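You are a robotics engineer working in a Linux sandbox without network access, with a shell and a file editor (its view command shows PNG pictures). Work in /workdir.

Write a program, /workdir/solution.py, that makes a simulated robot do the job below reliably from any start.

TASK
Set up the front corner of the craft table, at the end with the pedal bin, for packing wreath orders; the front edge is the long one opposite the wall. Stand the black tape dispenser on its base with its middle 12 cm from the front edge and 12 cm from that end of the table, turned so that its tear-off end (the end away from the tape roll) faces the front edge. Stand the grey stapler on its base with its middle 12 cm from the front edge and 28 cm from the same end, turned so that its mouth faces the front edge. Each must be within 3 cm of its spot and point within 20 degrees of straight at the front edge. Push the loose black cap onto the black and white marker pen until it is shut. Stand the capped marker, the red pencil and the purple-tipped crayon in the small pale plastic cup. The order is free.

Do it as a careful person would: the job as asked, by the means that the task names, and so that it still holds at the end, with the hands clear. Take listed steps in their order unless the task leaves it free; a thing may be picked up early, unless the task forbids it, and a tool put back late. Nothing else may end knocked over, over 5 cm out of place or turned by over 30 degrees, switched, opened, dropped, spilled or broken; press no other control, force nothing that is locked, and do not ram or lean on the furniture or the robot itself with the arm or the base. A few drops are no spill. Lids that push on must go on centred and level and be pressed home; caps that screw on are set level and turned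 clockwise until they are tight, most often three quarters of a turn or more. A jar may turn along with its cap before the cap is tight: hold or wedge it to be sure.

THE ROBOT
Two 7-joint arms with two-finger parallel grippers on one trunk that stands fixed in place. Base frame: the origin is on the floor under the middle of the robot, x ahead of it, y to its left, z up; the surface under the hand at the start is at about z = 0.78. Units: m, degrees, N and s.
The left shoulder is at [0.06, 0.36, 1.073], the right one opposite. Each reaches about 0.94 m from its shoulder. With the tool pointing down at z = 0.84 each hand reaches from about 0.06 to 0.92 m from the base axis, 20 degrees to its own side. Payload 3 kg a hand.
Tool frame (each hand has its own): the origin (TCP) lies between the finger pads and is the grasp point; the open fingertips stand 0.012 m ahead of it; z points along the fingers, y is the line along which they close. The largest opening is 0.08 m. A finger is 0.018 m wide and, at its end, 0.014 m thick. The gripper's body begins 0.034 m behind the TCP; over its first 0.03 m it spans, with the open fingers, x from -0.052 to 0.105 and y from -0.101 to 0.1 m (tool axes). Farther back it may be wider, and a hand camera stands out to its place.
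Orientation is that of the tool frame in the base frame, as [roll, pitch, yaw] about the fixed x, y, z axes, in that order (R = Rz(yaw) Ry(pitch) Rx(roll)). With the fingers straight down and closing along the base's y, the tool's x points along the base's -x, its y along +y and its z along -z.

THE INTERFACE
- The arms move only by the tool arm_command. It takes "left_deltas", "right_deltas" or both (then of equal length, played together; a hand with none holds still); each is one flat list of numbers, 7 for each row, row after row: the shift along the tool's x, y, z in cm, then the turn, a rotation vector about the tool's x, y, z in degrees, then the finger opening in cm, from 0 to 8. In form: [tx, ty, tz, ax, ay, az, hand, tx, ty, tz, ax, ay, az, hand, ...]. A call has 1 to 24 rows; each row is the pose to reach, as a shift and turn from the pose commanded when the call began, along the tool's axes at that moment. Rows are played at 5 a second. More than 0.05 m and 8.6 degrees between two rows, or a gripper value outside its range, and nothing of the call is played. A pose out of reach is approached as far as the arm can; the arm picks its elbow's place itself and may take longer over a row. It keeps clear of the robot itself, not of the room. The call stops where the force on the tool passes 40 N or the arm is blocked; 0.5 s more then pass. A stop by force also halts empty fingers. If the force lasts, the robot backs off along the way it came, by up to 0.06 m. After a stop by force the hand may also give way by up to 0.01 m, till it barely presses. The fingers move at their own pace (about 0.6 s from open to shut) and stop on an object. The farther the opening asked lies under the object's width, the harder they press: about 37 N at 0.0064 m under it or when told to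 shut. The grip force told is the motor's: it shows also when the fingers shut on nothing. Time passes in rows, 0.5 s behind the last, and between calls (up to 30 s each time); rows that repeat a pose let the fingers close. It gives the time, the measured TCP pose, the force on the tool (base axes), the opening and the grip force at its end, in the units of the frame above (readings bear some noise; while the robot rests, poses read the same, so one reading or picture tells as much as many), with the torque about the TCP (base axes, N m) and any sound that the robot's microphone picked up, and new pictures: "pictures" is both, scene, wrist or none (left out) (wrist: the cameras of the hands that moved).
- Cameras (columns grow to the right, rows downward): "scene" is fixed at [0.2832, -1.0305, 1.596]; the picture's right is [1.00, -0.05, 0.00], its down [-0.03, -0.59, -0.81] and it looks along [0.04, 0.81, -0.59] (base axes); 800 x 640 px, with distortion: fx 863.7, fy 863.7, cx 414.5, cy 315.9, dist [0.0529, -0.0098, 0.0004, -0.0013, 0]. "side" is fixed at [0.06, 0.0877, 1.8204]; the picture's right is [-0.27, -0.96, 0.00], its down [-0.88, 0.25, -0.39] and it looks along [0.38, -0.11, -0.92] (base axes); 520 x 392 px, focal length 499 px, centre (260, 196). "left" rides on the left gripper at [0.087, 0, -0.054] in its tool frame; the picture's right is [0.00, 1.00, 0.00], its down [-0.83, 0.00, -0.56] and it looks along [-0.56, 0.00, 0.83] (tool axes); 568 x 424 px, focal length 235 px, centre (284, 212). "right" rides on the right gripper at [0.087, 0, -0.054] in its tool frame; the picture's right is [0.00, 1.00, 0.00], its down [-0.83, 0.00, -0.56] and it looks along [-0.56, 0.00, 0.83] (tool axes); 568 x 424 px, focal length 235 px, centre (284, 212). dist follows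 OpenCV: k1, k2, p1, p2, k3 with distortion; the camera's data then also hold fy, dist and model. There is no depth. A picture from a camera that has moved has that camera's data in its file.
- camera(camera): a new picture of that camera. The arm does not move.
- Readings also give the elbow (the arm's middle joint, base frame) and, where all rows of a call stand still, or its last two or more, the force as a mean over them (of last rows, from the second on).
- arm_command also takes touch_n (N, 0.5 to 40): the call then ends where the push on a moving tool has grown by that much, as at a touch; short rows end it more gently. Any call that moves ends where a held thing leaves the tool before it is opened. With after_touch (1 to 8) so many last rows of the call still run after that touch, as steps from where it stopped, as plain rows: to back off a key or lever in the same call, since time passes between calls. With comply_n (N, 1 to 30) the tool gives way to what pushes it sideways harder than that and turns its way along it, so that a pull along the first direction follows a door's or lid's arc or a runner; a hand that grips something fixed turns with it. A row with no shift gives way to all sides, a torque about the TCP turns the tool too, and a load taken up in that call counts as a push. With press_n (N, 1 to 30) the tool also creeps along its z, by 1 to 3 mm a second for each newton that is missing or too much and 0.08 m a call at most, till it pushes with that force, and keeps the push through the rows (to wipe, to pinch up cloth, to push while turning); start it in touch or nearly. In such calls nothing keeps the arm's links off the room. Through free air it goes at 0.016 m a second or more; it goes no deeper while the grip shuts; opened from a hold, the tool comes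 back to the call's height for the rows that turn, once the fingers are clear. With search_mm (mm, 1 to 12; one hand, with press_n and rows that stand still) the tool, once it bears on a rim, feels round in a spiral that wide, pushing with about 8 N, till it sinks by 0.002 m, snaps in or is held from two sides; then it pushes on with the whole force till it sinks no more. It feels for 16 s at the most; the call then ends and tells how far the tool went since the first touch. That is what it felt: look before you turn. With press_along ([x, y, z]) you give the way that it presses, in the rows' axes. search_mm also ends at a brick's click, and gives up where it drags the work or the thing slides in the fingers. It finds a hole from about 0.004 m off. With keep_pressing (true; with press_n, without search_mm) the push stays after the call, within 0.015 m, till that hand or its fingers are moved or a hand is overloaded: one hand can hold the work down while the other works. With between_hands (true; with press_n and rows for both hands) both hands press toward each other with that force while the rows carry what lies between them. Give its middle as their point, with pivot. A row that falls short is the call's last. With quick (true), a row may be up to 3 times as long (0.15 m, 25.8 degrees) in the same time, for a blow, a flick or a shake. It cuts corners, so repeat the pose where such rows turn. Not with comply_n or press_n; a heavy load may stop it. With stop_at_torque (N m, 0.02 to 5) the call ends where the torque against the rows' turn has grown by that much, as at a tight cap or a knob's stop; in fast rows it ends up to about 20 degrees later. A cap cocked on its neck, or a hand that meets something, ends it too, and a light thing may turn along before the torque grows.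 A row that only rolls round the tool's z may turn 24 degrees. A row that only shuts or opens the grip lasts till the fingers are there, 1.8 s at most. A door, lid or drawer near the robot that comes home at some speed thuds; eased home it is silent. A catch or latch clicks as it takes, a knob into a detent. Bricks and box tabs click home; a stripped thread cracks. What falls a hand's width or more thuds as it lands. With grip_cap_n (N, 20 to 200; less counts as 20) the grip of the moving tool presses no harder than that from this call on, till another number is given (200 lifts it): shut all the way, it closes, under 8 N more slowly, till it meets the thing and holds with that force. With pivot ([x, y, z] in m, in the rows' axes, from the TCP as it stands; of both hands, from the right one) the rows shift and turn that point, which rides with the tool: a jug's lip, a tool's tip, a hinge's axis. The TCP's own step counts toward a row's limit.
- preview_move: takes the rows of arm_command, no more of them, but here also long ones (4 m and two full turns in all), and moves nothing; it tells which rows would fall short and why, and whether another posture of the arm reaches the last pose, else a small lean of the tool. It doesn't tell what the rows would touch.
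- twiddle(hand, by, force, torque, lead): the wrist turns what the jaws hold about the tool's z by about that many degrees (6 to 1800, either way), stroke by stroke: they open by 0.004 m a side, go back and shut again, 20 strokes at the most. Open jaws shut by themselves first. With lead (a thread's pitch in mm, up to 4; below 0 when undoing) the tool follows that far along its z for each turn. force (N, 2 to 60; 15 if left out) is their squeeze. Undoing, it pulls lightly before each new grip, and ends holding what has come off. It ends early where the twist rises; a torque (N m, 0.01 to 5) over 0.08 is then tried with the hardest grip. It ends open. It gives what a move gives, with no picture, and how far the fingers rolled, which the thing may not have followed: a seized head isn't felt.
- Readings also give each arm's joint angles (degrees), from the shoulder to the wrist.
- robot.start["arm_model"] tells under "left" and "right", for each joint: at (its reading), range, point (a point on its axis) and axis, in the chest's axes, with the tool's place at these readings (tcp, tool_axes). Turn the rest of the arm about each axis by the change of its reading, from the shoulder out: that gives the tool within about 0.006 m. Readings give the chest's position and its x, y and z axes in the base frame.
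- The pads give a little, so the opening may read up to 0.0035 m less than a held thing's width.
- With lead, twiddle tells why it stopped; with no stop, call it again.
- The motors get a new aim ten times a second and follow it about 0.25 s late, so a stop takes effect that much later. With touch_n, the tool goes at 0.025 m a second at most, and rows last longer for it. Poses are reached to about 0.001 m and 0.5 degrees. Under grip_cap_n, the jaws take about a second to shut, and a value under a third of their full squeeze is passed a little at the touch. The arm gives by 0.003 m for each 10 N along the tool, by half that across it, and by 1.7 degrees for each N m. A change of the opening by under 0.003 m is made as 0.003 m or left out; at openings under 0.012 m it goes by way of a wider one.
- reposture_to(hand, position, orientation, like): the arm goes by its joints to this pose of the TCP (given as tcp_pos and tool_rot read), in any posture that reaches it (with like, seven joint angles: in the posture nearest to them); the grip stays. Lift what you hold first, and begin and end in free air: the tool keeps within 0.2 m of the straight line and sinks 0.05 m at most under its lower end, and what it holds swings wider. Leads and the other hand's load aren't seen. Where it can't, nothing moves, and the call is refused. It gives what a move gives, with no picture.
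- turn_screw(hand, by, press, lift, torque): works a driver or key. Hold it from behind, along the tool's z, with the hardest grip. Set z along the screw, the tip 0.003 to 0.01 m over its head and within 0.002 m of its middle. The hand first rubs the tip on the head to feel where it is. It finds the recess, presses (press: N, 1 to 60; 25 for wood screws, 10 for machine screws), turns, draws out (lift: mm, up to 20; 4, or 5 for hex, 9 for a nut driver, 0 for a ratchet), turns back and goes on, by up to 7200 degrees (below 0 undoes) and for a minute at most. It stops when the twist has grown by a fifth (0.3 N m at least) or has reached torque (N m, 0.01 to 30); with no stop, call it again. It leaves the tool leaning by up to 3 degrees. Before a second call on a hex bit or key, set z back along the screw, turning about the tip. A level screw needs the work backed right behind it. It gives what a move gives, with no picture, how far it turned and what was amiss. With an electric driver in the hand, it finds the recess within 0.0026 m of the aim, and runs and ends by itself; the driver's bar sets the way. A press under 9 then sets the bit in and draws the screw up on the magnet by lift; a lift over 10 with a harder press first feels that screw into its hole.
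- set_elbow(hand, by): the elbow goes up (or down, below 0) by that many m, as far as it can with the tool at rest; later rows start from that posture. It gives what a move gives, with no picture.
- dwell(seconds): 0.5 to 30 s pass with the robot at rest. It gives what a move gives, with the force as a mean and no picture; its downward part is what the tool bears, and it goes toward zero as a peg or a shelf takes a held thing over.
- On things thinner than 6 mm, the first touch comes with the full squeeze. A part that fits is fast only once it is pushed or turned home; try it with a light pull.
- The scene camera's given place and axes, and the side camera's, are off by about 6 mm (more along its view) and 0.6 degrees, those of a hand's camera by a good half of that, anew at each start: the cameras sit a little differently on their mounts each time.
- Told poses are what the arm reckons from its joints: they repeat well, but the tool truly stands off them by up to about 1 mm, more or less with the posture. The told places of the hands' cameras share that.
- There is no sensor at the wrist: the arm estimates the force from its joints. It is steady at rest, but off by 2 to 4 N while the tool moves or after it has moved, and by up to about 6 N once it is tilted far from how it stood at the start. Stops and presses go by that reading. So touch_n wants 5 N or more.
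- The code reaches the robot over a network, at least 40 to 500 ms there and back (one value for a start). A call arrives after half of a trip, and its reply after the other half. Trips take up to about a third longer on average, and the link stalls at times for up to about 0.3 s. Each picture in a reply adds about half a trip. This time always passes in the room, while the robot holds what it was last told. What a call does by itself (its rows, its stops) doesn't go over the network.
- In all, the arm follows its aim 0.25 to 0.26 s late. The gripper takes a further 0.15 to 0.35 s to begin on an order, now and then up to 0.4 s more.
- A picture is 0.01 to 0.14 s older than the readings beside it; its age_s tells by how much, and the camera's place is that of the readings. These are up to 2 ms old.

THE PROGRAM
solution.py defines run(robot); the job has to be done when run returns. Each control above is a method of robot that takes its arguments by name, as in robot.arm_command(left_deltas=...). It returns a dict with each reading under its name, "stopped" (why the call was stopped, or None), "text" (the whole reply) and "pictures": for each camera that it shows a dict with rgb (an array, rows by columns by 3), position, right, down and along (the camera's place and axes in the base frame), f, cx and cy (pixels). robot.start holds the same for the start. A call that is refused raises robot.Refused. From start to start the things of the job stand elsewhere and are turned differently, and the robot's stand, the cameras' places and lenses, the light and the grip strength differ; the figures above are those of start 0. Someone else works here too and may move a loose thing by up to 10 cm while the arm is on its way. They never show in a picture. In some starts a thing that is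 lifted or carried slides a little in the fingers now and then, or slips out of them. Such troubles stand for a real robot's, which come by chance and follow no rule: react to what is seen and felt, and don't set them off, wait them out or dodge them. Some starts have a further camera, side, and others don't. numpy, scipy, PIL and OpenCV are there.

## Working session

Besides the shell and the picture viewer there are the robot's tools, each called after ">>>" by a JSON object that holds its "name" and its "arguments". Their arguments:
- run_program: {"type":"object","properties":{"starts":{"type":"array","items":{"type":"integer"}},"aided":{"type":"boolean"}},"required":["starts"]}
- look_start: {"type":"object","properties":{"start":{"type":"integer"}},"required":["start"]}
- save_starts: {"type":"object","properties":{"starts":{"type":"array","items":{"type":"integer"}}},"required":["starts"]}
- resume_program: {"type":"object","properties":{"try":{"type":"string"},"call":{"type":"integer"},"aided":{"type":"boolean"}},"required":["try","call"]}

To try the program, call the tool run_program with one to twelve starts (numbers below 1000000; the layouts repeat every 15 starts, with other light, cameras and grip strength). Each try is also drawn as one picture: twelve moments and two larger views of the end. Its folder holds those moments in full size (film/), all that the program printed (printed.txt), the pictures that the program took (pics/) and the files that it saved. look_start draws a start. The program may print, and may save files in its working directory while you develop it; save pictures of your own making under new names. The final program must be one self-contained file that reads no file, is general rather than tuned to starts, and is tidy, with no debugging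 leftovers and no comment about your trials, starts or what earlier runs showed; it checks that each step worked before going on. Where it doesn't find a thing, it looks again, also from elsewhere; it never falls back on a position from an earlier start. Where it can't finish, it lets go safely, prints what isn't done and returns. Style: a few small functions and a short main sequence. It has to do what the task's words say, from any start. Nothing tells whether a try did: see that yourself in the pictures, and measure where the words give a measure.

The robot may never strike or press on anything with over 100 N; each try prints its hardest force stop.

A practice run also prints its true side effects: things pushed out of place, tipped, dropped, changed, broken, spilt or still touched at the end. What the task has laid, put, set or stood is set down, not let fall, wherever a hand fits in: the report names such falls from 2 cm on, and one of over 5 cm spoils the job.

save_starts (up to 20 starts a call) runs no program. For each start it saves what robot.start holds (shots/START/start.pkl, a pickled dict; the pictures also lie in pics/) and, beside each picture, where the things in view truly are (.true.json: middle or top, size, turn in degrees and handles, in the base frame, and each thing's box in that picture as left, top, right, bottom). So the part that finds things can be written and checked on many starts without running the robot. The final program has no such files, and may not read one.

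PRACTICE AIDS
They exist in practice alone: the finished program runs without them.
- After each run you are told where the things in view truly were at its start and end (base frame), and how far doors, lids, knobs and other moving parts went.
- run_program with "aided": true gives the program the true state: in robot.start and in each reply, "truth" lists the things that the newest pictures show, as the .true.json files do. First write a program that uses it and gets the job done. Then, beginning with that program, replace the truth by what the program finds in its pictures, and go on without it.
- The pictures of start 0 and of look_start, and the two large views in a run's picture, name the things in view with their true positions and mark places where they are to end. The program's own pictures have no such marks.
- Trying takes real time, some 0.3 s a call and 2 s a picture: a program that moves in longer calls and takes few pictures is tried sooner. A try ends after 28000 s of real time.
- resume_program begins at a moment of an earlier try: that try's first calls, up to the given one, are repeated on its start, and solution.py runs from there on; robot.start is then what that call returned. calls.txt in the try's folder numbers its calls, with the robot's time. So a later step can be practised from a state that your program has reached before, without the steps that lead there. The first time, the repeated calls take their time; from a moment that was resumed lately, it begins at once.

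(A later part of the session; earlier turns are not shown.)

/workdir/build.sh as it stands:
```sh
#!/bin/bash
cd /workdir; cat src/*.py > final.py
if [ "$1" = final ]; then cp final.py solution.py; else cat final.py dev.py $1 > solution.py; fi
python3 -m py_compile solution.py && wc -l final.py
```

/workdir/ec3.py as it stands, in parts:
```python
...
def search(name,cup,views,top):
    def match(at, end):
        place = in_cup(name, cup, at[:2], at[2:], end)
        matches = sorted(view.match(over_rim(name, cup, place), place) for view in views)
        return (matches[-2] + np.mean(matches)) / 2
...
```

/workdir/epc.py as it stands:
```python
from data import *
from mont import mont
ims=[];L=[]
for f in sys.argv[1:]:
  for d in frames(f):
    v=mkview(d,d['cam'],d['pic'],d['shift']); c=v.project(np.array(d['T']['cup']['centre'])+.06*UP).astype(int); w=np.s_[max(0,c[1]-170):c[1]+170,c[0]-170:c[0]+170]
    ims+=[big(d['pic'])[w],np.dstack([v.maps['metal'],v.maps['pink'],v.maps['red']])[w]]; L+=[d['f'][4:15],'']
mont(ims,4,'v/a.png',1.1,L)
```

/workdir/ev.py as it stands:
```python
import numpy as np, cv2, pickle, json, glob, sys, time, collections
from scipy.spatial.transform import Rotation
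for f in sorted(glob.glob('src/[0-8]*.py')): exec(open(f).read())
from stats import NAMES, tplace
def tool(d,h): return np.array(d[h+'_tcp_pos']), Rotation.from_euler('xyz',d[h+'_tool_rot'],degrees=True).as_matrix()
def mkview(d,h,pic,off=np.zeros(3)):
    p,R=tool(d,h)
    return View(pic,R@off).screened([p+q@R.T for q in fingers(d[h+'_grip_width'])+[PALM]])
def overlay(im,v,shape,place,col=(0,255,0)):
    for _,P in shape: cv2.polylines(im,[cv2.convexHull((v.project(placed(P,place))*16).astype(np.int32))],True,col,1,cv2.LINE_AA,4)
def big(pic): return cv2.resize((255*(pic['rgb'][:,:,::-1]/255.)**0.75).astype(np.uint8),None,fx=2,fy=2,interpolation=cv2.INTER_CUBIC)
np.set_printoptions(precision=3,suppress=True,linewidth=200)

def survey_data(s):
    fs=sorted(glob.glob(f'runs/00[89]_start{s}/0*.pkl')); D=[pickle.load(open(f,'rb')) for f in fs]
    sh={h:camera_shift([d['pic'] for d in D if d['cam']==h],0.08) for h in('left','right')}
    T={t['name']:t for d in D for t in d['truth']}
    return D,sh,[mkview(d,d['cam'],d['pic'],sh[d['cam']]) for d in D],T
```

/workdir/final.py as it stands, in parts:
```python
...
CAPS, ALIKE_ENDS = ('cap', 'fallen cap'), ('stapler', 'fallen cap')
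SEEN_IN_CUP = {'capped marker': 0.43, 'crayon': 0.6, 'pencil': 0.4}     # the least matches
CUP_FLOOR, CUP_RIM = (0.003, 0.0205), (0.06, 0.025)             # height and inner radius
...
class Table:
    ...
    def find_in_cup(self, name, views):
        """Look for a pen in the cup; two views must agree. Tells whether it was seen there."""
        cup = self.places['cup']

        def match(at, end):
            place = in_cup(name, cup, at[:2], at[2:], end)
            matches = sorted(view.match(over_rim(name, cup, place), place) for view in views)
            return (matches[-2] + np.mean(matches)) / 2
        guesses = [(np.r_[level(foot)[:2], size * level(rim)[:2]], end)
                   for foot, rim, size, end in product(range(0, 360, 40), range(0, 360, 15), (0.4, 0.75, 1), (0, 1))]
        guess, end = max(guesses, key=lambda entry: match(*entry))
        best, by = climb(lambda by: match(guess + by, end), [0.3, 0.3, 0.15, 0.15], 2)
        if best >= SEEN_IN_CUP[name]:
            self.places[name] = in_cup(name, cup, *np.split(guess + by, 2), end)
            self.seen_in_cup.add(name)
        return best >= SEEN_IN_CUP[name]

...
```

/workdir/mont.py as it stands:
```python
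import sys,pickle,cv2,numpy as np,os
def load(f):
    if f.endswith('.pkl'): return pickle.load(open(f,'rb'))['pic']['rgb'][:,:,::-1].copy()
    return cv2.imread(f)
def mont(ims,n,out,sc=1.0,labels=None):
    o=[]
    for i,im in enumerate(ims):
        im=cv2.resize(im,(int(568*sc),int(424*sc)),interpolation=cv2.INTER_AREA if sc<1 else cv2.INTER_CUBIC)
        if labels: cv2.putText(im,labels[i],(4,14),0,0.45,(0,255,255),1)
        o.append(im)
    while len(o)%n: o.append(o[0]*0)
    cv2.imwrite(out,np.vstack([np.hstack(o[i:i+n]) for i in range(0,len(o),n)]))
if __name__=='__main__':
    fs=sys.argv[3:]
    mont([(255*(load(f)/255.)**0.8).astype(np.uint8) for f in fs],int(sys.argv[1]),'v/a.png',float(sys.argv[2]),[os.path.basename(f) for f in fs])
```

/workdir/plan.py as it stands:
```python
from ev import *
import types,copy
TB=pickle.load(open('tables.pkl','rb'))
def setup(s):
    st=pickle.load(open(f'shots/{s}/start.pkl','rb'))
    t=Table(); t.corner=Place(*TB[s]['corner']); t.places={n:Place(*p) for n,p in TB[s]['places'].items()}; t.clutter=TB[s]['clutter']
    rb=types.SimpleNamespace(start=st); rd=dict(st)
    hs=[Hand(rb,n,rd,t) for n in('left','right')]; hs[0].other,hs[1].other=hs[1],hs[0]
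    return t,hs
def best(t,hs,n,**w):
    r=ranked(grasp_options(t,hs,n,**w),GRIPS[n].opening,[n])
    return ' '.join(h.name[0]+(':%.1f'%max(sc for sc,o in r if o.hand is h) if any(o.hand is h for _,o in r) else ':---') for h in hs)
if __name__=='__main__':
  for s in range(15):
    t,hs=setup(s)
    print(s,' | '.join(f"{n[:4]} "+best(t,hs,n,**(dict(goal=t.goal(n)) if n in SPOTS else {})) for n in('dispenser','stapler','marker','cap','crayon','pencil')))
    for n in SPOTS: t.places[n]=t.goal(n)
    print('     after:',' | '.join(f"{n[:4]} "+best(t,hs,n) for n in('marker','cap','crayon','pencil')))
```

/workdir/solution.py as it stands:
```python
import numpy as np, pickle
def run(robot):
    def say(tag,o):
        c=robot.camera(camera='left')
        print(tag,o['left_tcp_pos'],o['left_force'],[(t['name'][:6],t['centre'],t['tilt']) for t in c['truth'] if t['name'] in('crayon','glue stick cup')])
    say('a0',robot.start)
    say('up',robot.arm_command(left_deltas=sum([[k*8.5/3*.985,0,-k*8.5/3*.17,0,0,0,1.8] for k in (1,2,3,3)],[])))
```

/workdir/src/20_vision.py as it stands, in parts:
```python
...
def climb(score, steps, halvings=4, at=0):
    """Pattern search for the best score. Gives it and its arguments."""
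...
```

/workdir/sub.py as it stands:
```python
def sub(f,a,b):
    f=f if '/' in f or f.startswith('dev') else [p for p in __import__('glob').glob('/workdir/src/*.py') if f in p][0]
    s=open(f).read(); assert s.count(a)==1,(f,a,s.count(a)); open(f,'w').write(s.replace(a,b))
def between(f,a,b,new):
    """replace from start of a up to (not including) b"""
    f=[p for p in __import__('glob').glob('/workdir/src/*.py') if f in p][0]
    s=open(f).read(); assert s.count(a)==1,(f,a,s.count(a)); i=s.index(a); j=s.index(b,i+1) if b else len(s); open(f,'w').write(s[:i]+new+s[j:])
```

```bash
cd /workdir; cat e0.txt e1.txt | grep out | sort -k4 | tail -6; cat e0.txt e1.txt | grep -c out;  cat e0.txt e1.txt | grep IN | grep -v " 2 IN" | sort -k4 | head -8; OMP_NUM_THREADS=1 python3 epc.py runs/017_start9/04[0-2]*.pkl runs/020_start39/04[34]*.pkl runs/020_start44/057*.pkl
```

```text
017_start9/022_ 2 out [0.18 0.18 0.18 0.17 0.18 0.18]
017_start14/015 2 out [0.18 0.18 0.18 0.18 0.18 0.18]
020_start30/028 2 out [0.18 0.18 0.18 0.18 0.18 0.18]
020_start32/025 2 out [0.18 0.18 0.18 0.18 0.18 0.18]
020_start40/015 2 out [0.18 0.18 0.18 0.18 0.18 0.18]
020_start42/031 2 out [0.18 0.18 0.18 0.18 0.18 0.18]
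12
017_start9/040_ 3 IN  [0.31 0.31 0.31 0.32 0.32 0.32]
020_start44/057 4 IN  [0.39 0.41 0.43 0.41 0.42 0.43]
020_start44/047 4 IN  [0.39 0.41 0.44 0.41 0.44 0.44]
017_start9/058_ 3 IN  [0.41 0.41 0.41 0.41 0.41 0.41]
020_start32/052 3 IN  [0.43 0.43 0.43 0.44 0.44 0.44]
020_start43/043 3 IN  [0.44 0.52 0.52 0.42 0.52 0.52]
020_start43/033 4 IN  [0.45 0.61 0.61 0.64 0.64 0.64]
020_start39/043 3 IN  [0.47 0.47 0.47 0.47 0.47 0.47]
```

View /workdir/v/a.png

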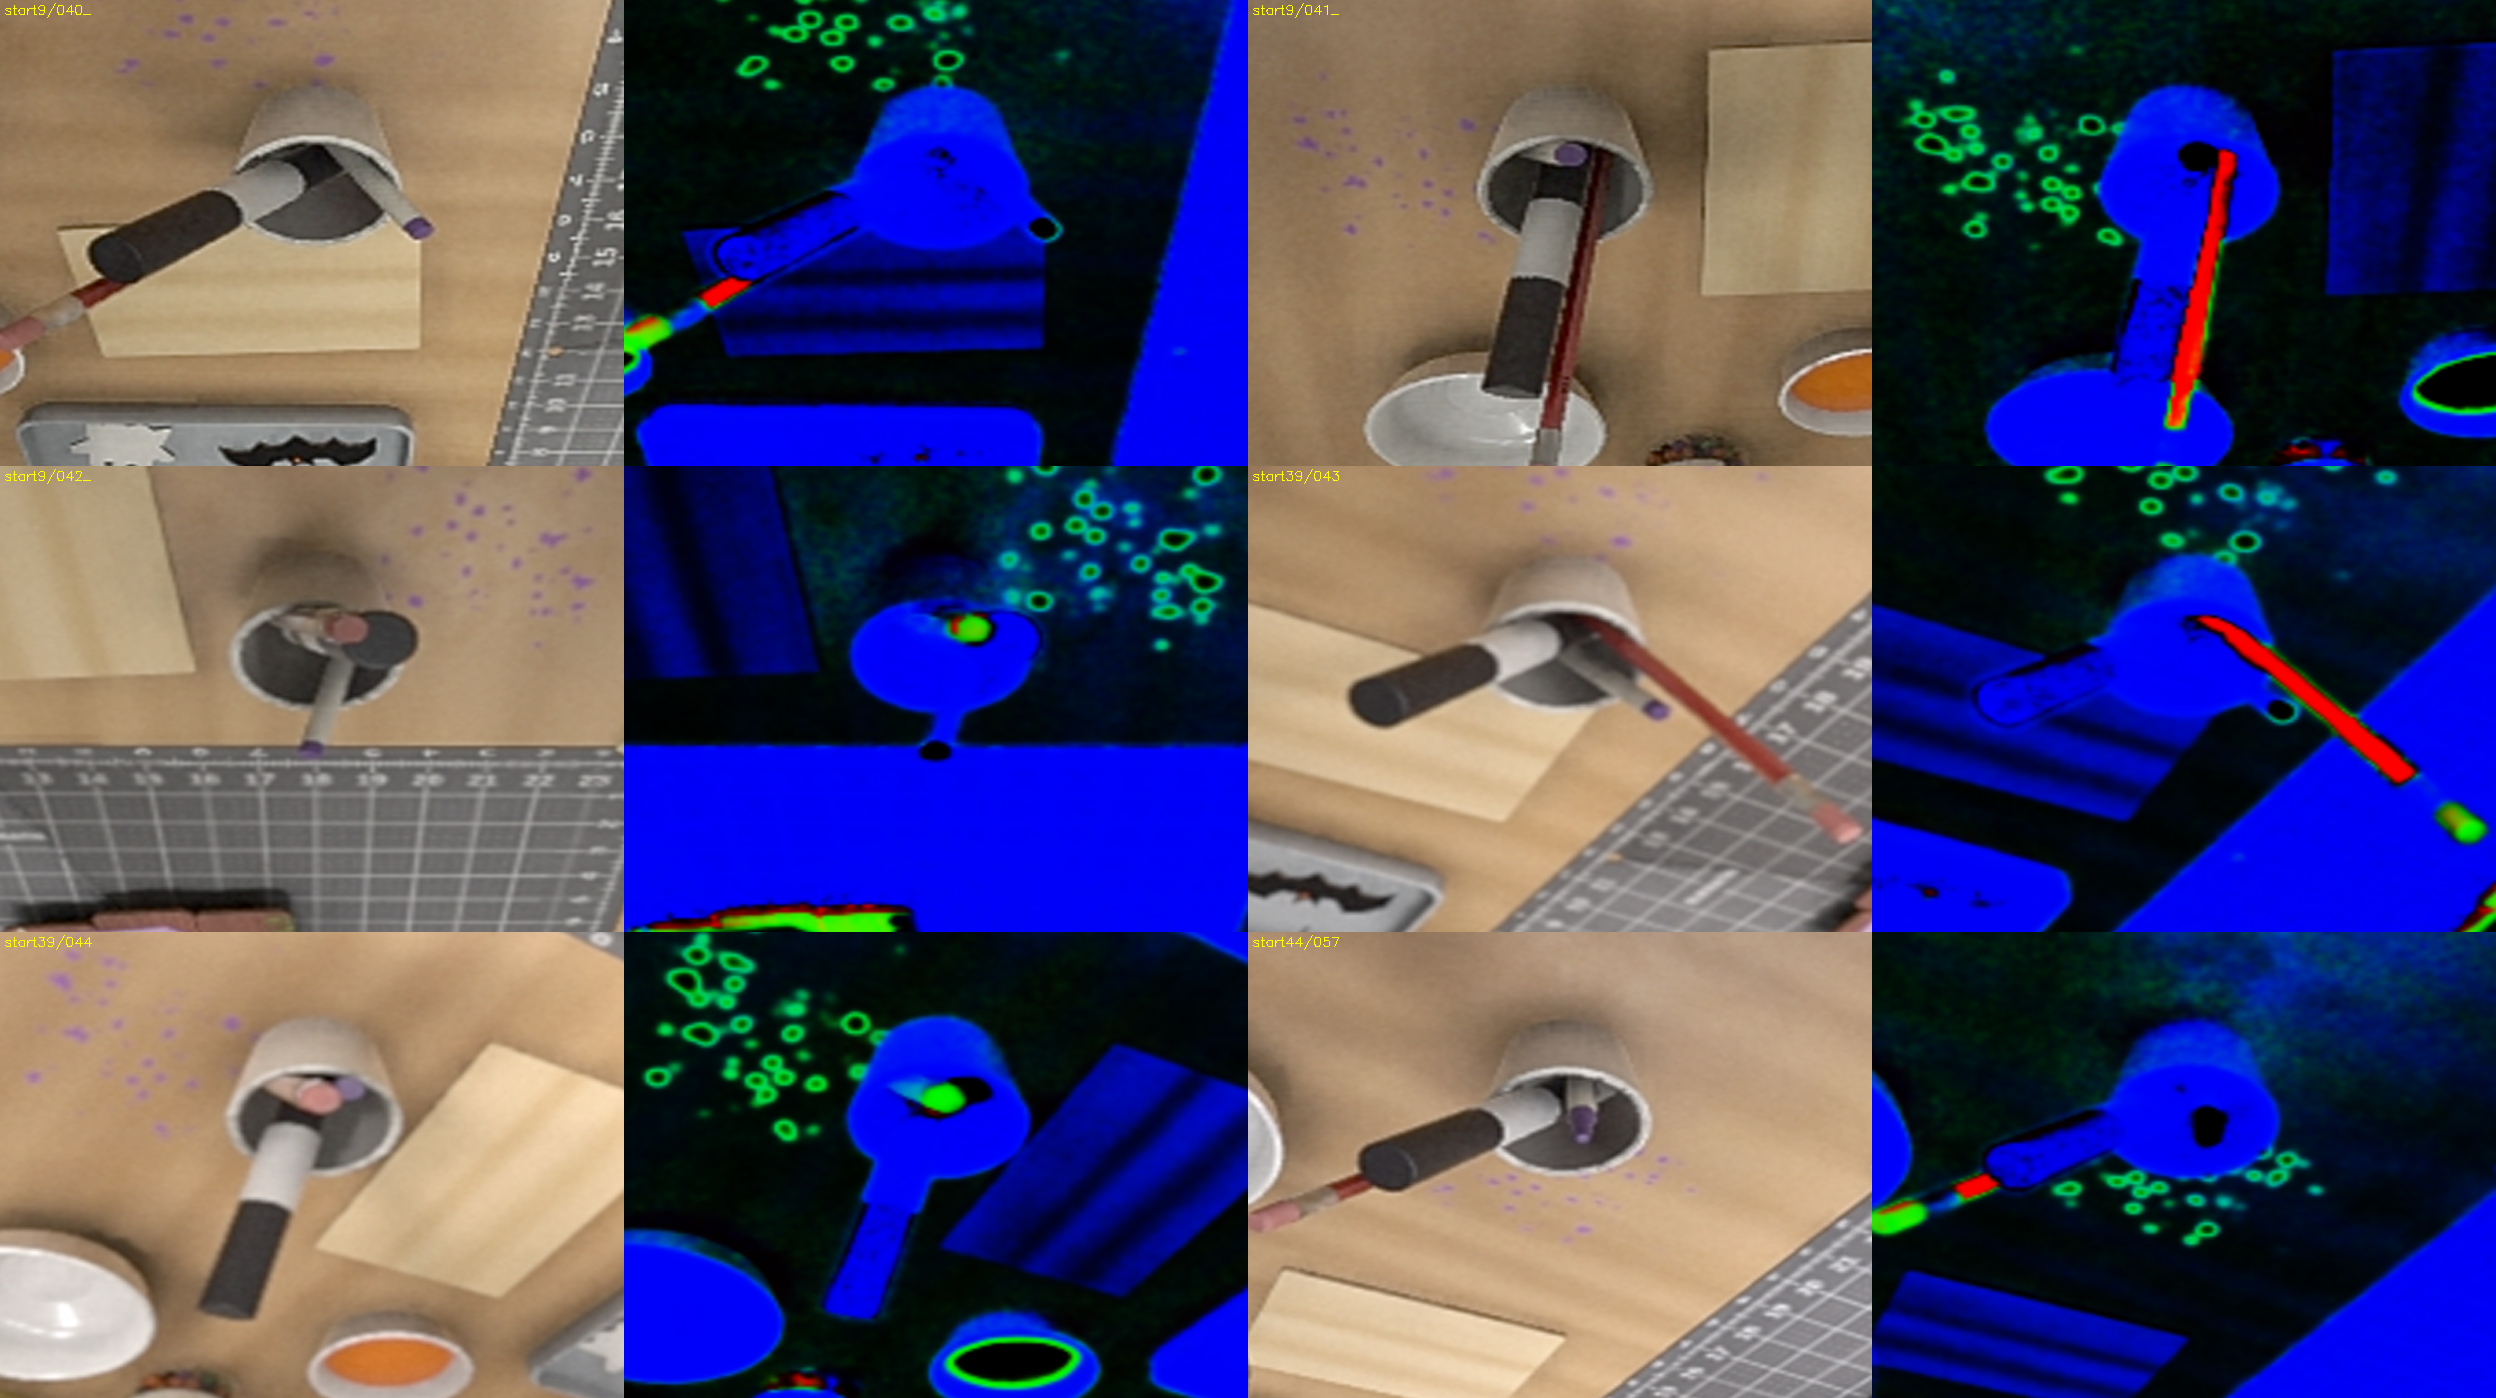

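```bash
cd /workdir; python3 - <<'E'
from sub import *
sub('40',"'pencil': 0.4}","'pencil': 0.3}")
between('40',"        guess, end = max(guesses","        if best >= SEEN","""        guesses.sort(key=lambda guess: match(*guess))
        best, at, end = max(((*climb(lambda at: match(at, end), [0.3, 0.3, 0.15, 0.15], 2, at), end)
                             for at, end in guesses[-3:]), key=first)
""")
sub('40',"*np.split(guess + by, 2), end)","at[:2], at[2:], end)")
E
./build.sh; OMP_NUM_THREADS=1 timeout 550 python3 mock.py 0 14 0 0 2>&1 | tail -18 | cut -c1-160
```

```text
1285 final.py
0  OK mark 0.08 cap 0.16 capp 0.09 disp 0.03 stap 0.03 cray 0.09 penc 0.1  []
1  OK mark 0.05 cap 0.16 capp 0.09 disp 0.03 stap 0.03 cray 0.09 penc 0.1  []
2  OK mark 0.08 cap 0.16 capp 0.09 disp 0.03 stap 0.03 cray 0.09 penc 0.1  []
3  OK mark 0.08 cap 0.16 capp 0.09 disp 0.03 stap 0.03 cray 0.09 penc 0.1  []
4  OK mark 0.05 cap 0.16 capp 0.09 disp 0.03 stap 0.03 cray 0.09 penc 0.1  []
5  OK mark 0.06 cap 0.16 capp 0.09 disp 0.03 stap 0.03 cray 0.09 penc 0.09  []
6  OK mark 0.05 cap 0.16 capp 0.11 disp 0.03 stap 0.03 cray 0.09 penc 0.09  []
7  OK mark 0.09 cap 0.19 capp 0.09 disp 0.03 stap 0.03 cray 0.09 penc 0.09  []
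8  OK mark 0.09 cap 0.16 capp 0.09 disp 0.04 stap 0.03 cray 0.09 penc 0.1  []
9  OK mark 0.05 cap 0.16 capp 0.09 disp 0.03 stap 0.03 cray 0.09 penc 0.1  []
10  OK mark 0.08 cap 0.16 capp 0.1 disp 0.03 stap 0.03 cray 0.09 penc 0.1  []
11  OK mark 0.07 cap 0.16 capp 0.09 disp 0.03 stap 0.03 cray 0.09 penc 0.1  []
12  OK mark 0.09 cap 0.16 capp 0.09 disp 0.03 stap 0.03 cray 0.09 penc 0.09 ['marker'] []
13  OK mark 0.09 cap 0.19 capp 0.09 disp 0.04 stap 0.03 cray 0.09 penc 0.09  []
14  OK mark 0.05 cap 0.16 capp 0.09 disp 0.03 stap 0.03 cray 0.09 penc 0.09  []
```

>>> {"name": "run_program", "arguments": {"starts": [45,46,47,48,49,50,51,52,53,54,55,56], "aided": true}}

```text
start 45: the program ran to its end; ended at 867 s after 342 calls; force stops 0; side effects: none; picture: runs/023_start45/film.png
truly, at the start (base frame, m): marker pen middle [0.491, -0.06, 0.789], turned 0.0 degrees; glue stick cup middle [0.578, 0.0, 0.81], turned 92.0 degrees; pencil middle [0.3, 0.03, 0.784], turned -90.0 degrees; crayon middle [0.438, 0.185, 0.784], turned -142.0 degrees; tape dispenser middle [0.43, 0.05, 0.816], turned -120.0 degrees; craft table right corner top [0.38, -0.16, 0.78], turned -90.0 degrees; stapler middle [0.342, 0.365, 0.796], turned -90.0 degrees; bead jar lid middle [0.765, -0.205, 0.859], turned -90.0 degrees; marker pen cap middle [0.49, -0.26, 0.802], turned -90.0 degrees; small bowl middle [0.66, -0.13, 0.801], turned -90.0 degrees; sponge middle [0.68, -0.29, 0.796]; bead jar middle [0.765, -0.205, 0.821], turned -90.0 degrees; brush water jar middle [0.82, -0.31, 0.822], turned -90.0 degrees; stapler arm middle [0.342, 0.364, 0.821], turned to -0.0 degrees (shut 0.0, open 9.0); paint dish middle [0.835, -0.11, 0.793], turned -90.0 degrees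; plywood plaque middle [0.8, 0.03, 0.783], turned -86.0 degrees
truly, at the end (base frame, m): marker pen middle [0.58, -0.014, 0.84], turned -165.0 degrees; glue stick cup middle [0.58, 0.001, 0.81], turned 92.0 degrees; pencil middle [0.588, 0.03, 0.859], turned -83.0 degrees; crayon middle [0.585, 0.016, 0.826], turned -44.0 degrees; tape dispenser middle [0.371, -0.261, 0.816], turned 0.0 degrees; craft table right corner top [0.38, -0.16, 0.78], turned -90.0 degrees; stapler middle [0.366, -0.102, 0.796], turned 0.0 degrees
truly, parts that move: stapler arm turns from 0 (shut) to 9 (open) degrees: -0 at the start, -0 to 0.2 on the way, -0 at the end
Setback: the dispenser slipped out of the fingers
Setback: the dispenser slipped out of the fingers
Done: the capped marker is in its place.
Done: the dispenser is in its place.
Done: the stapler is in its place.
Done: the crayon is in its place.
Done: the pencil is in its place.
cpu 203 calls 341 MB 419

start 46: the program ran to its end; ended at 554 s after 260 calls; force stops 0; side effects: none; picture: runs/023_start46/film.png
truly, at the start (base frame, m): marker pen middle [0.491, 0.04, 0.789], turned 0.0 degrees; glue stick cup middle [0.638, 0.129, 0.81], turned 17.0 degrees; pencil middle [0.27, 0.147, 0.784], turned -77.0 degrees; crayon middle [0.493, 0.408, 0.784], turned 68.0 degrees; tape dispenser middle [0.43, 0.15, 0.816], turned -120.0 degrees; craft table right corner top [0.38, -0.06, 0.78], turned -90.0 degrees; stapler middle [0.369, 0.475, 0.796], turned -90.0 degrees; bead jar lid middle [0.765, -0.105, 0.859], turned -90.0 degrees; stapler arm middle [0.369, 0.474, 0.821], turned to -0.0 degrees (shut 0.0, open 9.0); sponge middle [0.68, -0.19, 0.796]; bead jar middle [0.765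, -0.105, 0.821], turned -90.0 degrees; small bowl middle [0.66, -0.03, 0.801], turned -90.0 degrees; marker pen cap middle [0.49, -0.16, 0.802], turned -90.0 degrees; brush water jar middle [0.82, -0.21, 0.822], turned -90.0 degrees; paint dish middle [0.835, -0.01, 0.793], turned -90.0 degrees
truly, at the end (base frame, m): marker pen middle [0.64, 0.114, 0.84], turned -177.0 degrees; glue stick cup middle [0.64, 0.129, 0.81], turned 16.0 degrees; pencil middle [0.633, 0.151, 0.864], turned -35.0 degrees; crayon middle [0.628, 0.138, 0.825], turned -98.0 degrees; tape dispenser middle [0.367, -0.162, 0.816], turned 0.0 degrees; craft table right corner top [0.38, -0.06, 0.78], turned -90.0 degrees; stapler middle [0.369, -0.001, 0.796], turned 0.0 degrees
truly, parts that move: stapler arm turns from 0 (shut) to 9 (open) degrees: -0 at the start, -0 to 0.2 on the way, -0 at the end
Done: the capped marker is in its place.
Done: the dispenser is in its place.
Done: the stapler is in its place.
Done: the crayon is in its place.
Done: the pencil is in its place.
cpu 142 calls 260 MB 420

start 47: the program ran to its end; ended at 542 s after 242 calls; force stops 0; side effects: none; picture: runs/023_start47/film.png
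truly, at the start (base frame, m): marker pen middle [0.541, -0.06, 0.789], turned 0.0 degrees; glue stick cup middle [0.635, 0.009, 0.81], turned -163.0 degrees; pencil middle [0.35, 0.03, 0.784], turned -90.0 degrees; crayon middle [0.386, 0.391, 0.784], turned -78.0 degrees; tape dispenser middle [0.499, 0.117, 0.816], turned -120.0 degrees; craft table right corner top [0.43, -0.16, 0.78], turned -90.0 degrees; stapler middle [0.347, 0.24, 0.796], turned -90.0 degrees; marker pen cap middle [0.54, -0.26, 0.802], turned -90.0 degrees; small bowl middle [0.71, -0.13, 0.801], turned -90.0 degrees; bead jar lid middle [0.815, -0.205, 0.859], turned -90.0 degrees; sponge middle [0.73, -0.29, 0.796]; bead jar middle [0.815, -0.205, 0.821], turned -90.0 degrees; stapler arm middle [0.347, 0.239, 0.821], turned to -0.0 degrees (shut 0.0, open 9.0)
truly, at the end (base frame, m): marker pen middle [0.636, -0.006, 0.84], turned -177.0 degrees; glue stick cup middle [0.635, 0.009, 0.81], turned -163.0 degrees; pencil middle [0.61, -0.003, 0.867], turned 45.0 degrees; crayon middle [0.65, 0.015, 0.83], turned -106.0 degrees; tape dispenser middle [0.42, -0.261, 0.816], turned 0.0 degrees; craft table right corner top [0.43, -0.16, 0.78], turned -90.0 degrees; stapler middle [0.419, -0.101, 0.796], turned 0.0 degrees
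truly, parts that move: stapler arm turns from 0 (shut) to 9 (open) degrees: -0 at the start, -0 to -0 on the way, -0 at the end
Done: the capped marker is in its place.
Done: the dispenser is in its place.
Done: the stapler is in its place.
Done: the crayon is in its place.
Done: the pencil is in its place.
cpu 138 calls 242 MB 419

start 48: the program ran to its end; ended at 550 s after 240 calls; force stops 0; side effects: none; picture: runs/023_start48/film.png
truly, at the start (base frame, m): marker pen middle [0.541, -0.01, 0.789], turned 0.0 degrees; glue stick cup middle [0.672, 0.069, 0.81], turned -140.0 degrees; pencil middle [0.349, 0.113, 0.784], turned -110.0 degrees; crayon middle [0.431, 0.39, 0.784], turned 10.0 degrees; tape dispenser middle [0.48, 0.1, 0.816], turned -120.0 degrees; craft table right corner top [0.43, -0.11, 0.78], turned -90.0 degrees; stapler middle [0.521, 0.448, 0.796], turned -90.0 degrees; marker pen cap middle [0.54, -0.21, 0.802], turned -90.0 degrees; stapler arm middle [0.521, 0.446, 0.821], turned to -0.0 degrees (shut 0.0, open 9.0); small bowl middle [0.71, -0.08, 0.801], turned -90.0 degrees; bead jar lid middle [0.815, -0.155, 0.859], turned -90.0 degrees; sponge middle [0.73, -0.24, 0.796]; bead jar middle [0.815, -0.155, 0.821], turned -90.0 degrees
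truly, at the end (base frame, m): marker pen middle [0.674, 0.053, 0.84], turned -175.0 degrees; glue stick cup middle [0.674, 0.068, 0.81], turned -140.0 degrees; pencil middle [0.662, 0.04, 0.859], turned 90.0 degrees; crayon middle [0.685, 0.08, 0.828], turned 104.0 degrees; tape dispenser middle [0.42, -0.213, 0.816], turned 0.0 degrees; craft table right corner top [0.43, -0.11, 0.78], turned -90.0 degrees; stapler middle [0.424, -0.053, 0.796], turned 0.0 degrees
truly, parts that move: stapler arm turns from 0 (shut) to 9 (open) degrees: -0 at the start, -0 to -0 on the way, -0 at the end
Done: the capped marker is in its place.
Done: the dispenser is in its place.
Done: the stapler is in its place.
Done: the crayon is in its place.
Done: the pencil is in its place.
cpu 134 calls 240 MB 420

start 49: the program ran to its end; ended at 813 s after 353 calls; force stops 0; side effects: none; picture: runs/023_start49/film.png
truly, at the start (base frame, m): marker pen middle [0.441, 0.04, 0.789], turned 0.0 degrees; glue stick cup middle [0.55, 0.216, 0.81], turned -112.0 degrees; pencil middle [0.265, 0.185, 0.784], turned 85.0 degrees; crayon middle [0.404, 0.482, 0.784], turned -20.0 degrees; tape dispenser middle [0.38, 0.15, 0.816], turned -120.0 degrees; craft table right corner top [0.33, -0.06, 0.78], turned -90.0 degrees; stapler middle [0.395, 0.347, 0.796], turned -90.0 degrees; stapler arm middle [0.395, 0.346, 0.821], turned to -0.0 degrees (shut 0.0, open 9.0); bead jar lid middle [0.715, -0.105, 0.859], turned -90.0 degrees; small bowl middle [0.61, -0.03, 0.801], turned -90.0 degrees; bead jar middle [0.715, -0.105, 0.821], turned -90.0 degrees; sponge middle [0.63, -0.19, 0.796]; paint dish middle [0.785, -0.01, 0.793], turned -90.0 degrees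; marker pen cap middle [0.44, -0.16, 0.802], turned -90.0 degrees; brush water jar middle [0.77, -0.21, 0.822], turned -90.0 degrees; plywood plaque middle [0.75, 0.13, 0.783], turned -86.0 degrees
truly, at the end (base frame, m): marker pen middle [0.559, 0.205, 0.84], turned -177.0 degrees; glue stick cup middle [0.556, 0.219, 0.81], turned -112.0 degrees; pencil middle [0.552, 0.241, 0.865], turned -36.0 degrees; crayon middle [0.547, 0.23, 0.825], turned -108.0 degrees; tape dispenser middle [0.318, -0.16, 0.816], turned 0.0 degrees; craft table right corner top [0.33, -0.06, 0.78], turned -90.0 degrees; stapler middle [0.319, 0.0, 0.796], turned 0.0 degrees
truly, parts that move: stapler arm turns from 0 (shut) to 9 (open) degrees: -0 at the start, -0 to -0 on the way, -0 at the end
Setback: the pencil is not to be seen in the cup
Done: the capped marker is in its place.
Done: the dispenser is in its place.
Done: the stapler is in its place.
Done: the crayon is in its place.
Done: the pencil is in its place.
cpu 209 calls 353 MB 419

start 50: the program ran to its end; ended at 825 s after 354 calls; force stops 0; side effects: none; picture: runs/023_start50/film.png
truly, at the start (base frame, m): marker pen middle [0.441, 0.04, 0.789], turned 0.0 degrees; glue stick cup middle [0.453, -0.076, 0.81], turned 33.0 degrees; pencil middle [0.22, 0.184, 0.784], turned -75.0 degrees; crayon middle [0.433, 0.403, 0.784], turned 153.0 degrees; tape dispenser middle [0.38, 0.15, 0.816], turned -120.0 degrees; craft table right corner top [0.33, -0.06, 0.78], turned -90.0 degrees; stapler middle [0.357, 0.319, 0.796], turned -90.0 degrees; bead jar lid middle [0.715, -0.105, 0.859], turned -90.0 degrees; marker pen cap middle [0.44, -0.16, 0.802], turned -90.0 degrees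; sponge middle [0.63, -0.19, 0.796]; small bowl middle [0.61, -0.03, 0.801], turned -90.0 degrees; bead jar middle [0.715, -0.105, 0.821], turned -90.0 degrees; stapler arm middle [0.357, 0.318, 0.821], turned to -0.0 degrees (shut 0.0, open 9.0); brush water jar middle [0.77, -0.21, 0.822], turned -90.0 degrees; welcome sign middle [0.713, 0.622, 0.801], turned -84.0 degrees
truly, at the end (base frame, m): marker pen middle [0.454, -0.091, 0.841], turned -170.0 degrees; glue stick cup middle [0.453, -0.077, 0.81], turned 33.0 degrees; pencil middle [0.438, -0.087, 0.87], turned -132.0 degrees; crayon middle [0.467, -0.075, 0.83], turned -77.0 degrees; tape dispenser middle [0.32, -0.16, 0.816], turned 0.0 degrees; craft table right corner top [0.33, -0.06, 0.78], turned -90.0 degrees; stapler middle [0.315, 0.0, 0.796], turned 1.0 degrees
truly, parts that move: stapler arm turns from 0 (shut) to 9 (open) degrees: -0 at the start, -0 to 0.2 on the way, -0 at the end
Setback: no hand has room and reach for it
Setback: the dispenser slipped out of the fingers
Setback: the stapler slipped out of the fingers
Done: the capped marker is in its place.
Done: the dispenser is in its place.
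Done: the stapler is in its place.
Done: the crayon is in its place.
Done: the pencil is in its place.
cpu 212 calls 354 MB 445

start 51: the program ran to its end; ended at 589 s after 286 calls; force stops 1, the hardest at 40 N; side effects: none; picture: runs/023_start51/film.png
truly, at the start (base frame, m): marker pen middle [0.491, -0.11, 0.789], turned 0.0 degrees; glue stick cup middle [0.551, -0.204, 0.81], turned 113.0 degrees; pencil middle [0.304, 0.159, 0.784], turned -94.0 degrees; crayon middle [0.405, 0.322, 0.784], turned 92.0 degrees; tape dispenser middle [0.43, 0.0, 0.816], turned -120.0 degrees; craft table right corner top [0.38, -0.21, 0.78], turned -90.0 degrees; stapler middle [0.302, 0.341, 0.796], turned -90.0 degrees; bead jar lid middle [0.765, -0.255, 0.859], turned -90.0 degrees; sponge middle [0.68, -0.34, 0.796]; marker pen cap middle [0.49, -0.31, 0.802], turned -90.0 degrees; bead jar middle [0.765, -0.255, 0.821], turned -90.0 degrees; small bowl middle [0.66, -0.18, 0.801], turned -90.0 degrees; brush water jar middle [0.82, -0.36, 0.822], turned -90.0 degrees; stapler arm middle [0.302, 0.34, 0.821], turned to -0.0 degrees (shut 0.0, open 9.0); welcome sign middle [0.763, 0.472, 0.801], turned -84.0 degrees
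truly, at the end (base frame, m): marker pen middle [0.55, -0.219, 0.84], turned -162.0 degrees; glue stick cup middle [0.551, -0.205, 0.81], turned 113.0 degrees; pencil middle [0.539, -0.177, 0.862], turned 85.0 degrees; crayon middle [0.56, -0.204, 0.829], turned 22.0 degrees; tape dispenser middle [0.371, -0.308, 0.816], turned 0.0 degrees; craft table right corner top [0.38, -0.21, 0.78], turned -90.0 degrees; stapler middle [0.372, -0.147, 0.796], turned 0.0 degrees; marker pen cap middle [0.552, -0.245, 0.887], turned -22.0 degrees
truly, parts that move: stapler arm turns from 0 (shut) to 9 (open) degrees: -0 at the start, -0 to 2.1 on the way, -0 at the end
Setback: the stapler slipped out of the fingers
Done: the capped marker is in its place.
Done: the dispenser is in its place.
Done: the stapler is in its place.
Done: the crayon is in its place.
Done: the pencil is in its place.
cpu 148 calls 285 MB 420

start 52: the program ran to its end; ended at 649 s after 301 calls; force stops 0; side effects: none; picture: runs/023_start52/film.png
truly, at the start (base frame, m): marker pen middle [0.541, -0.01, 0.789], turned 0.0 degrees; glue stick cup middle [0.714, 0.135, 0.81], turned -107.0 degrees; pencil middle [0.384, 0.138, 0.784], turned 97.0 degrees; crayon middle [0.402, 0.281, 0.784], turned -20.0 degrees; tape dispenser middle [0.519, 0.145, 0.816], turned -120.0 degrees; craft table right corner top [0.43, -0.11, 0.78], turned -90.0 degrees; stapler middle [0.371, 0.441, 0.796], turned -90.0 degrees; bead jar lid middle [0.815, -0.155, 0.859], turned -90.0 degrees; small bowl middle [0.71, -0.08, 0.801], turned -90.0 degrees; bead jar middle [0.815, -0.155, 0.821], turned -90.0 degrees; sponge middle [0.73, -0.24, 0.796]; marker pen cap middle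 [0.54, -0.21, 0.802], turned -90.0 degrees; stapler arm middle [0.371, 0.44, 0.821], turned to -0.0 degrees (shut 0.0, open 9.0); brush water jar middle [0.87, -0.26, 0.822], turned -90.0 degrees; paint dish middle [0.885, -0.06, 0.793], turned -90.0 degrees; plywood plaque middle [0.85, 0.08, 0.783], turned -86.0 degrees
truly, at the end (base frame, m): marker pen middle [0.711, 0.12, 0.84], turned 159.0 degrees; glue stick cup middle [0.716, 0.134, 0.81], turned -109.0 degrees; pencil middle [0.718, 0.104, 0.861], turned -109.0 degrees; crayon middle [0.697, 0.136, 0.83], turned 171.0 degrees; tape dispenser middle [0.421, -0.207, 0.816], turned 0.0 degrees; craft table right corner top [0.43, -0.11, 0.78], turned -90.0 degrees; stapler middle [0.424, -0.046, 0.796], turned 1.0 degrees
truly, parts that move: stapler arm turns from 0 (shut) to 9 (open) degrees: -0 at the start, -0 to 0.4 on the way, -0 at the end
Setback: the fingers missed the crayon
Done: the capped marker is in its place.
Done: the dispenser is in its place.
Done: the stapler is in its place.
Done: the crayon is in its place.
Done: the pencil is in its place.
cpu 153 calls 301 MB 420

start 53: the program ran to its end; ended at 525 s after 247 calls; force stops 1, the hardest at 40 N; side effects: none; picture: runs/023_start53/film.png
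truly, at the start (base frame, m): marker pen middle [0.491, 0.04, 0.789], turned 0.0 degrees; glue stick cup middle [0.555, 0.159, 0.81], turned -15.0 degrees; pencil middle [0.262, 0.139, 0.784], turned 88.0 degrees; crayon middle [0.408, 0.375, 0.784], turned 132.0 degrees; tape dispenser middle [0.43, 0.15, 0.816], turned -120.0 degrees; craft table right corner top [0.38, -0.06, 0.78], turned -90.0 degrees; stapler middle [0.5, 0.491, 0.796], turned -90.0 degrees; bead jar lid middle [0.765, -0.105, 0.859], turned -90.0 degrees; bead jar middle [0.765, -0.105, 0.821], turned -90.0 degrees; sponge middle [0.68, -0.19, 0.796]; small bowl middle [0.66, -0.03, 0.801], turned -90.0 degrees; marker pen cap middle [0.49, -0.16, 0.802], turned -90.0 degrees; brush water jar middle [0.82, -0.21, 0.822], turned -90.0 degrees; stapler arm middle [0.5, 0.489, 0.821], turned to -0.0 degrees (shut 0.0, open 9.0); paint dish middle [0.835, -0.01, 0.793], turned -90.0 degrees; craft brush middle [0.94, -0.149, 0.784], turned -87.0 degrees
truly, at the end (base frame, m): marker pen middle [0.557, 0.145, 0.84], turned -167.0 degrees; glue stick cup middle [0.555, 0.159, 0.81], turned -15.0 degrees; pencil middle [0.526, 0.154, 0.86], turned -17.0 degrees; crayon middle [0.548, 0.172, 0.825], turned -122.0 degrees; tape dispenser middle [0.371, -0.163, 0.816], turned 0.0 degrees; craft table right corner top [0.38, -0.06, 0.78], turned -90.0 degrees; stapler middle [0.374, -0.002, 0.796], turned 0.0 degrees
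truly, parts that move: stapler arm turns from 0 (shut) to 9 (open) degrees: -0 at the start, -0 to 0.1 on the way, -0 at the end
Done: the capped marker is in its place.
Done: the dispenser is in its place.
Done: the stapler is in its place.
Done: the crayon is in its place.
Done: the pencil is in its place.
cpu 136 calls 247 MB 420

start 54: the program ran to its end; ended at 662 s after 300 calls; force stops 1, the hardest at 40 N; side effects: none; picture: runs/023_start54/film.png
truly, at the start (base frame, m): marker pen middle [0.541, -0.16, 0.789], turned 0.0 degrees; glue stick cup middle [0.747, -0.042, 0.81], turned 21.0 degrees; pencil middle [0.327, -0.015, 0.784], turned -84.0 degrees; crayon middle [0.468, 0.269, 0.784], turned -57.0 degrees; tape dispenser middle [0.492, 0.017, 0.816], turned -120.0 degrees; craft table right corner top [0.43, -0.26, 0.78], turned -90.0 degrees; stapler middle [0.313, 0.257, 0.796], turned -90.0 degrees; marker pen cap middle [0.54, -0.36, 0.802], turned -90.0 degrees; small bowl middle [0.71, -0.23, 0.801], turned -90.0 degrees; sponge middle [0.73, -0.39, 0.796]; stapler arm middle [0.313, 0.256, 0.821], turned to -0.0 degrees (shut 0.0, open 9.0); bead jar lid middle [0.815, -0.305, 0.859], turned -90.0 degrees; bead jar middle [0.815, -0.305, 0.821], turned -90.0 degrees
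truly, at the end (base frame, m): marker pen middle [0.749, -0.057, 0.84], turned -174.0 degrees; glue stick cup middle [0.747, -0.043, 0.81], turned 22.0 degrees; pencil middle [0.763, -0.018, 0.861], turned -95.0 degrees; crayon middle [0.741, -0.029, 0.825], turned -126.0 degrees; tape dispenser middle [0.42, -0.36, 0.816], turned 0.0 degrees; craft table right corner top [0.43, -0.26, 0.78], turned -90.0 degrees; stapler middle [0.42, -0.2, 0.796], turned 0.0 degrees
truly, parts that move: stapler arm turns from 0 (shut) to 9 (open) degrees: -0 at the start, -0 to -0 on the way, -0 at the end
Setback: the stapler slipped out of the fingers
Done: the capped marker is in its place.
Done: the dispenser is in its place.
Done: the stapler is in its place.
Done: the crayon is in its place.
Done: the pencil is in its place.
cpu 156 calls 300 MB 420

start 55: the program ran to its end; ended at 683 s after 330 calls; force stops 0; side effects: none; picture: runs/023_start55/film.png
truly, at the start (base frame, m): marker pen middle [0.541, -0.16, 0.789], turned 0.0 degrees; glue stick cup middle [0.614, -0.125, 0.81], turned 6.0 degrees; pencil middle [0.35, -0.07, 0.784], turned -90.0 degrees; crayon middle [0.498, 0.365, 0.784], turned -7.0 degrees; tape dispenser middle [0.48, -0.05, 0.816], turned -120.0 degrees; craft table right corner top [0.43, -0.26, 0.78], turned -90.0 degrees; stapler middle [0.332, 0.241, 0.796], turned -90.0 degrees; marker pen cap middle [0.54, -0.36, 0.802], turned -90.0 degrees; welcome sign middle [0.813, 0.422, 0.801], turned -84.0 degrees; stapler arm middle [0.332, 0.24, 0.821], turned to -0.0 degrees (shut 0.0, open 9.0); sponge middle [0.73, -0.39, 0.796]; plywood plaque middle [0.85, -0.07, 0.783], turned -86.0 degrees; small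 bowl middle [0.71, -0.23, 0.801], turned -90.0 degrees; bead jar lid middle [0.815, -0.305, 0.859], turned -90.0 degrees
truly, at the end (base frame, m): marker pen middle [0.612, -0.14, 0.841], turned -170.0 degrees; glue stick cup middle [0.615, -0.126, 0.81], turned 5.0 degrees; pencil middle [0.629, -0.102, 0.864], turned -85.0 degrees; crayon middle [0.623, -0.118, 0.824], turned -85.0 degrees; tape dispenser middle [0.421, -0.357, 0.816], turned -1.0 degrees; craft table right corner top [0.43, -0.26, 0.78], turned -90.0 degrees; stapler middle [0.42, -0.197, 0.796], turned 0.0 degrees
truly, parts that move: stapler arm turns from 0 (shut) to 9 (open) degrees: -0 at the start, -0 to 0.1 on the way, -0 at the end
Setback: the right hand was stopped on its way
Setback: the dispenser slipped out of the fingers
Setback: the fingers missed the pencil
Done: the capped marker is in its place.
Done: the dispenser is in its place.
Done: the stapler is in its place.
Done: the crayon is in its place.
Done: the pencil is in its place.
cpu 197 calls 330 MB 439

start 56: the program ran to its end; ended at 544 s after 249 calls; force stops 0; side effects: none; picture: runs/023_start56/film.png
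truly, at the start (base frame, m): marker pen middle [0.541, -0.16, 0.789], turned 0.0 degrees; glue stick cup middle [0.681, -0.112, 0.81], turned 1.0 degrees; pencil middle [0.366, -0.025, 0.784], turned -100.0 degrees; crayon middle [0.527, 0.296, 0.784], turned -35.0 degrees; tape dispenser middle [0.52, 0.0, 0.816], turned -120.0 degrees; craft table right corner top [0.43, -0.26, 0.78], turned -90.0 degrees; stapler middle [0.4, 0.309, 0.796], turned -90.0 degrees; marker pen cap middle [0.54, -0.36, 0.802], turned -90.0 degrees; stapler arm middle [0.4, 0.308, 0.821], turned to -0.0 degrees (shut 0.0, open 9.0); small bowl middle [0.71, -0.23, 0.801], turned -90.0 degrees; sponge middle [0.73, -0.39, 0.796]; bead jar lid middle [0.815, -0.305, 0.859], turned -90.0 degrees
truly, at the end (base frame, m): marker pen middle [0.678, -0.127, 0.84], turned 163.0 degrees; glue stick cup middle [0.681, -0.112, 0.81], turned 0.0 degrees; pencil middle [0.669, -0.084, 0.859], turned -89.0 degrees; crayon middle [0.69, -0.098, 0.826], turned -56.0 degrees; tape dispenser middle [0.419, -0.36, 0.816], turned 0.0 degrees; craft table right corner top [0.43, -0.26, 0.78], turned -90.0 degrees; stapler middle [0.421, -0.201, 0.796], turned 0.0 degrees
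truly, parts that move: stapler arm turns from 0 (shut) to 9 (open) degrees: -0 at the start, -0 to 0.3 on the way, -0 at the end
Done: the capped marker is in its place.
Done: the dispenser is in its place.
Done: the stapler is in its place.
Done: the crayon is in its place.
Done: the pencil is in its place.
cpu 143 calls 249 MB 419
```

```bash
cd /workdir; for s in 51 53 54; do echo == $s; grep -B4 -A3 -E "STOP.*(40|force)" runs/023_start$s/log.txt | grep -v stock | sed -E 's/ +/ /g' | cut -c1-230; done; echo == 55; grep -B7 -A2 -E "SETBACK the (right|fingers)" runs/023_start55/log.txt | grep -v stock | sed -E 's/ +/ /g' | cut -c1-210
```

```text
== 51
[22] camera [-1.9 -3.3 5.4]
[22] > feel_table left
[26] approach left [ 0.472 0.371 0.83 180. 0. ] j [-16 8 13 154 -6 19 3]
[28] STOP stopped in row 6 (left hand): the force on the tool passed its limit at 40 N (the readings are from after the stop); the commanded pose is now the measured one
[29] feel left left mm 42.5 F [ 0.1 0.6 -0.1]
[30] > feel_table right
[36] approach right [ 0.392 0.171 0.83 180. 0. ] j [ 58 33 0 110 0 37 58]
== 53
[22] camera [-1.4 -0.8 1.3]
[22] > feel_table left
[26] approach left [ 0.392 0.518 0.83 180. 0. ] j [-24 3 -1 162 0 15 -26]
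[28] STOP stopped in row 5 (left hand): the force on the tool passed its limit at 40 N (the readings are from after the stop); the commanded pose is now the measured one
[29] feel left left mm 42.2 F [-1.8 -2.1 -0.1]
[30] > feel_table right
[36] approach right [ 0.352 0.268 0.83 180. 0. ] j [65 43 0 92 1 45 64]
== 54
[22] camera [ 4. -0.7 -0.5]
[22] > feel_table left
[26] approach left [ 0.52 0.32 0.83 180. 0. ] j [-11 14 14 144 -9 22 12]
[28] STOP stopped in row 5 (left hand): the force on the tool passed its limit at 40 N (the readings are from after the stop); the commanded pose is now the measured one
[29] feel left left mm 42.3 F [0.5 1.2 0.7]
[30] > feel_table right
[36] approach right [ 0.4 0.12 0.83 180. 0. ] j [ 53 28 1 119 -1 33 55]
== 55
[101] find dispenser True 0.77 err mm [1.1, 0.4, -36.4] az 61 tilt 90 true -120.0 0
[101] > fetch dispenser
[106] find dispenser True 0.85 err mm [0.1, 1.0, -36.4] az 60 tilt 90 true -120.0 0
[109] feel right left mm 0.3 F [-0.3 0.7 1.6]
[110] grip right 0 0.0577
[110] > set_down right
[112] STOP stopped in row 21 (right hand): the held thing left the tool; the commanded pose is now the measured one
[112] SETBACK the right hand was stopped on its way
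[112] > let_go
[112] > put_aside right
--
[226] > stand_in_cup pencil
[226] > fetch pencil
[228] approach left [ 0.349 -0.017 0.874 90.358 -10. ] j [ 38 7 14 148 14 19 -50]
[229] find pencil True 0.75 err mm [0.1, -5.2, -0.7] az -90 tilt 90 true -90.0 0
[232] feel left left mm 1.0 F [ 1.5 -1.4 1.3]
[233] grip left 0 0.0
[234] grip left 0.0314 0.0308
[235] SETBACK the fingers missed the pencil
[235] > let_go
[237] > survey
```

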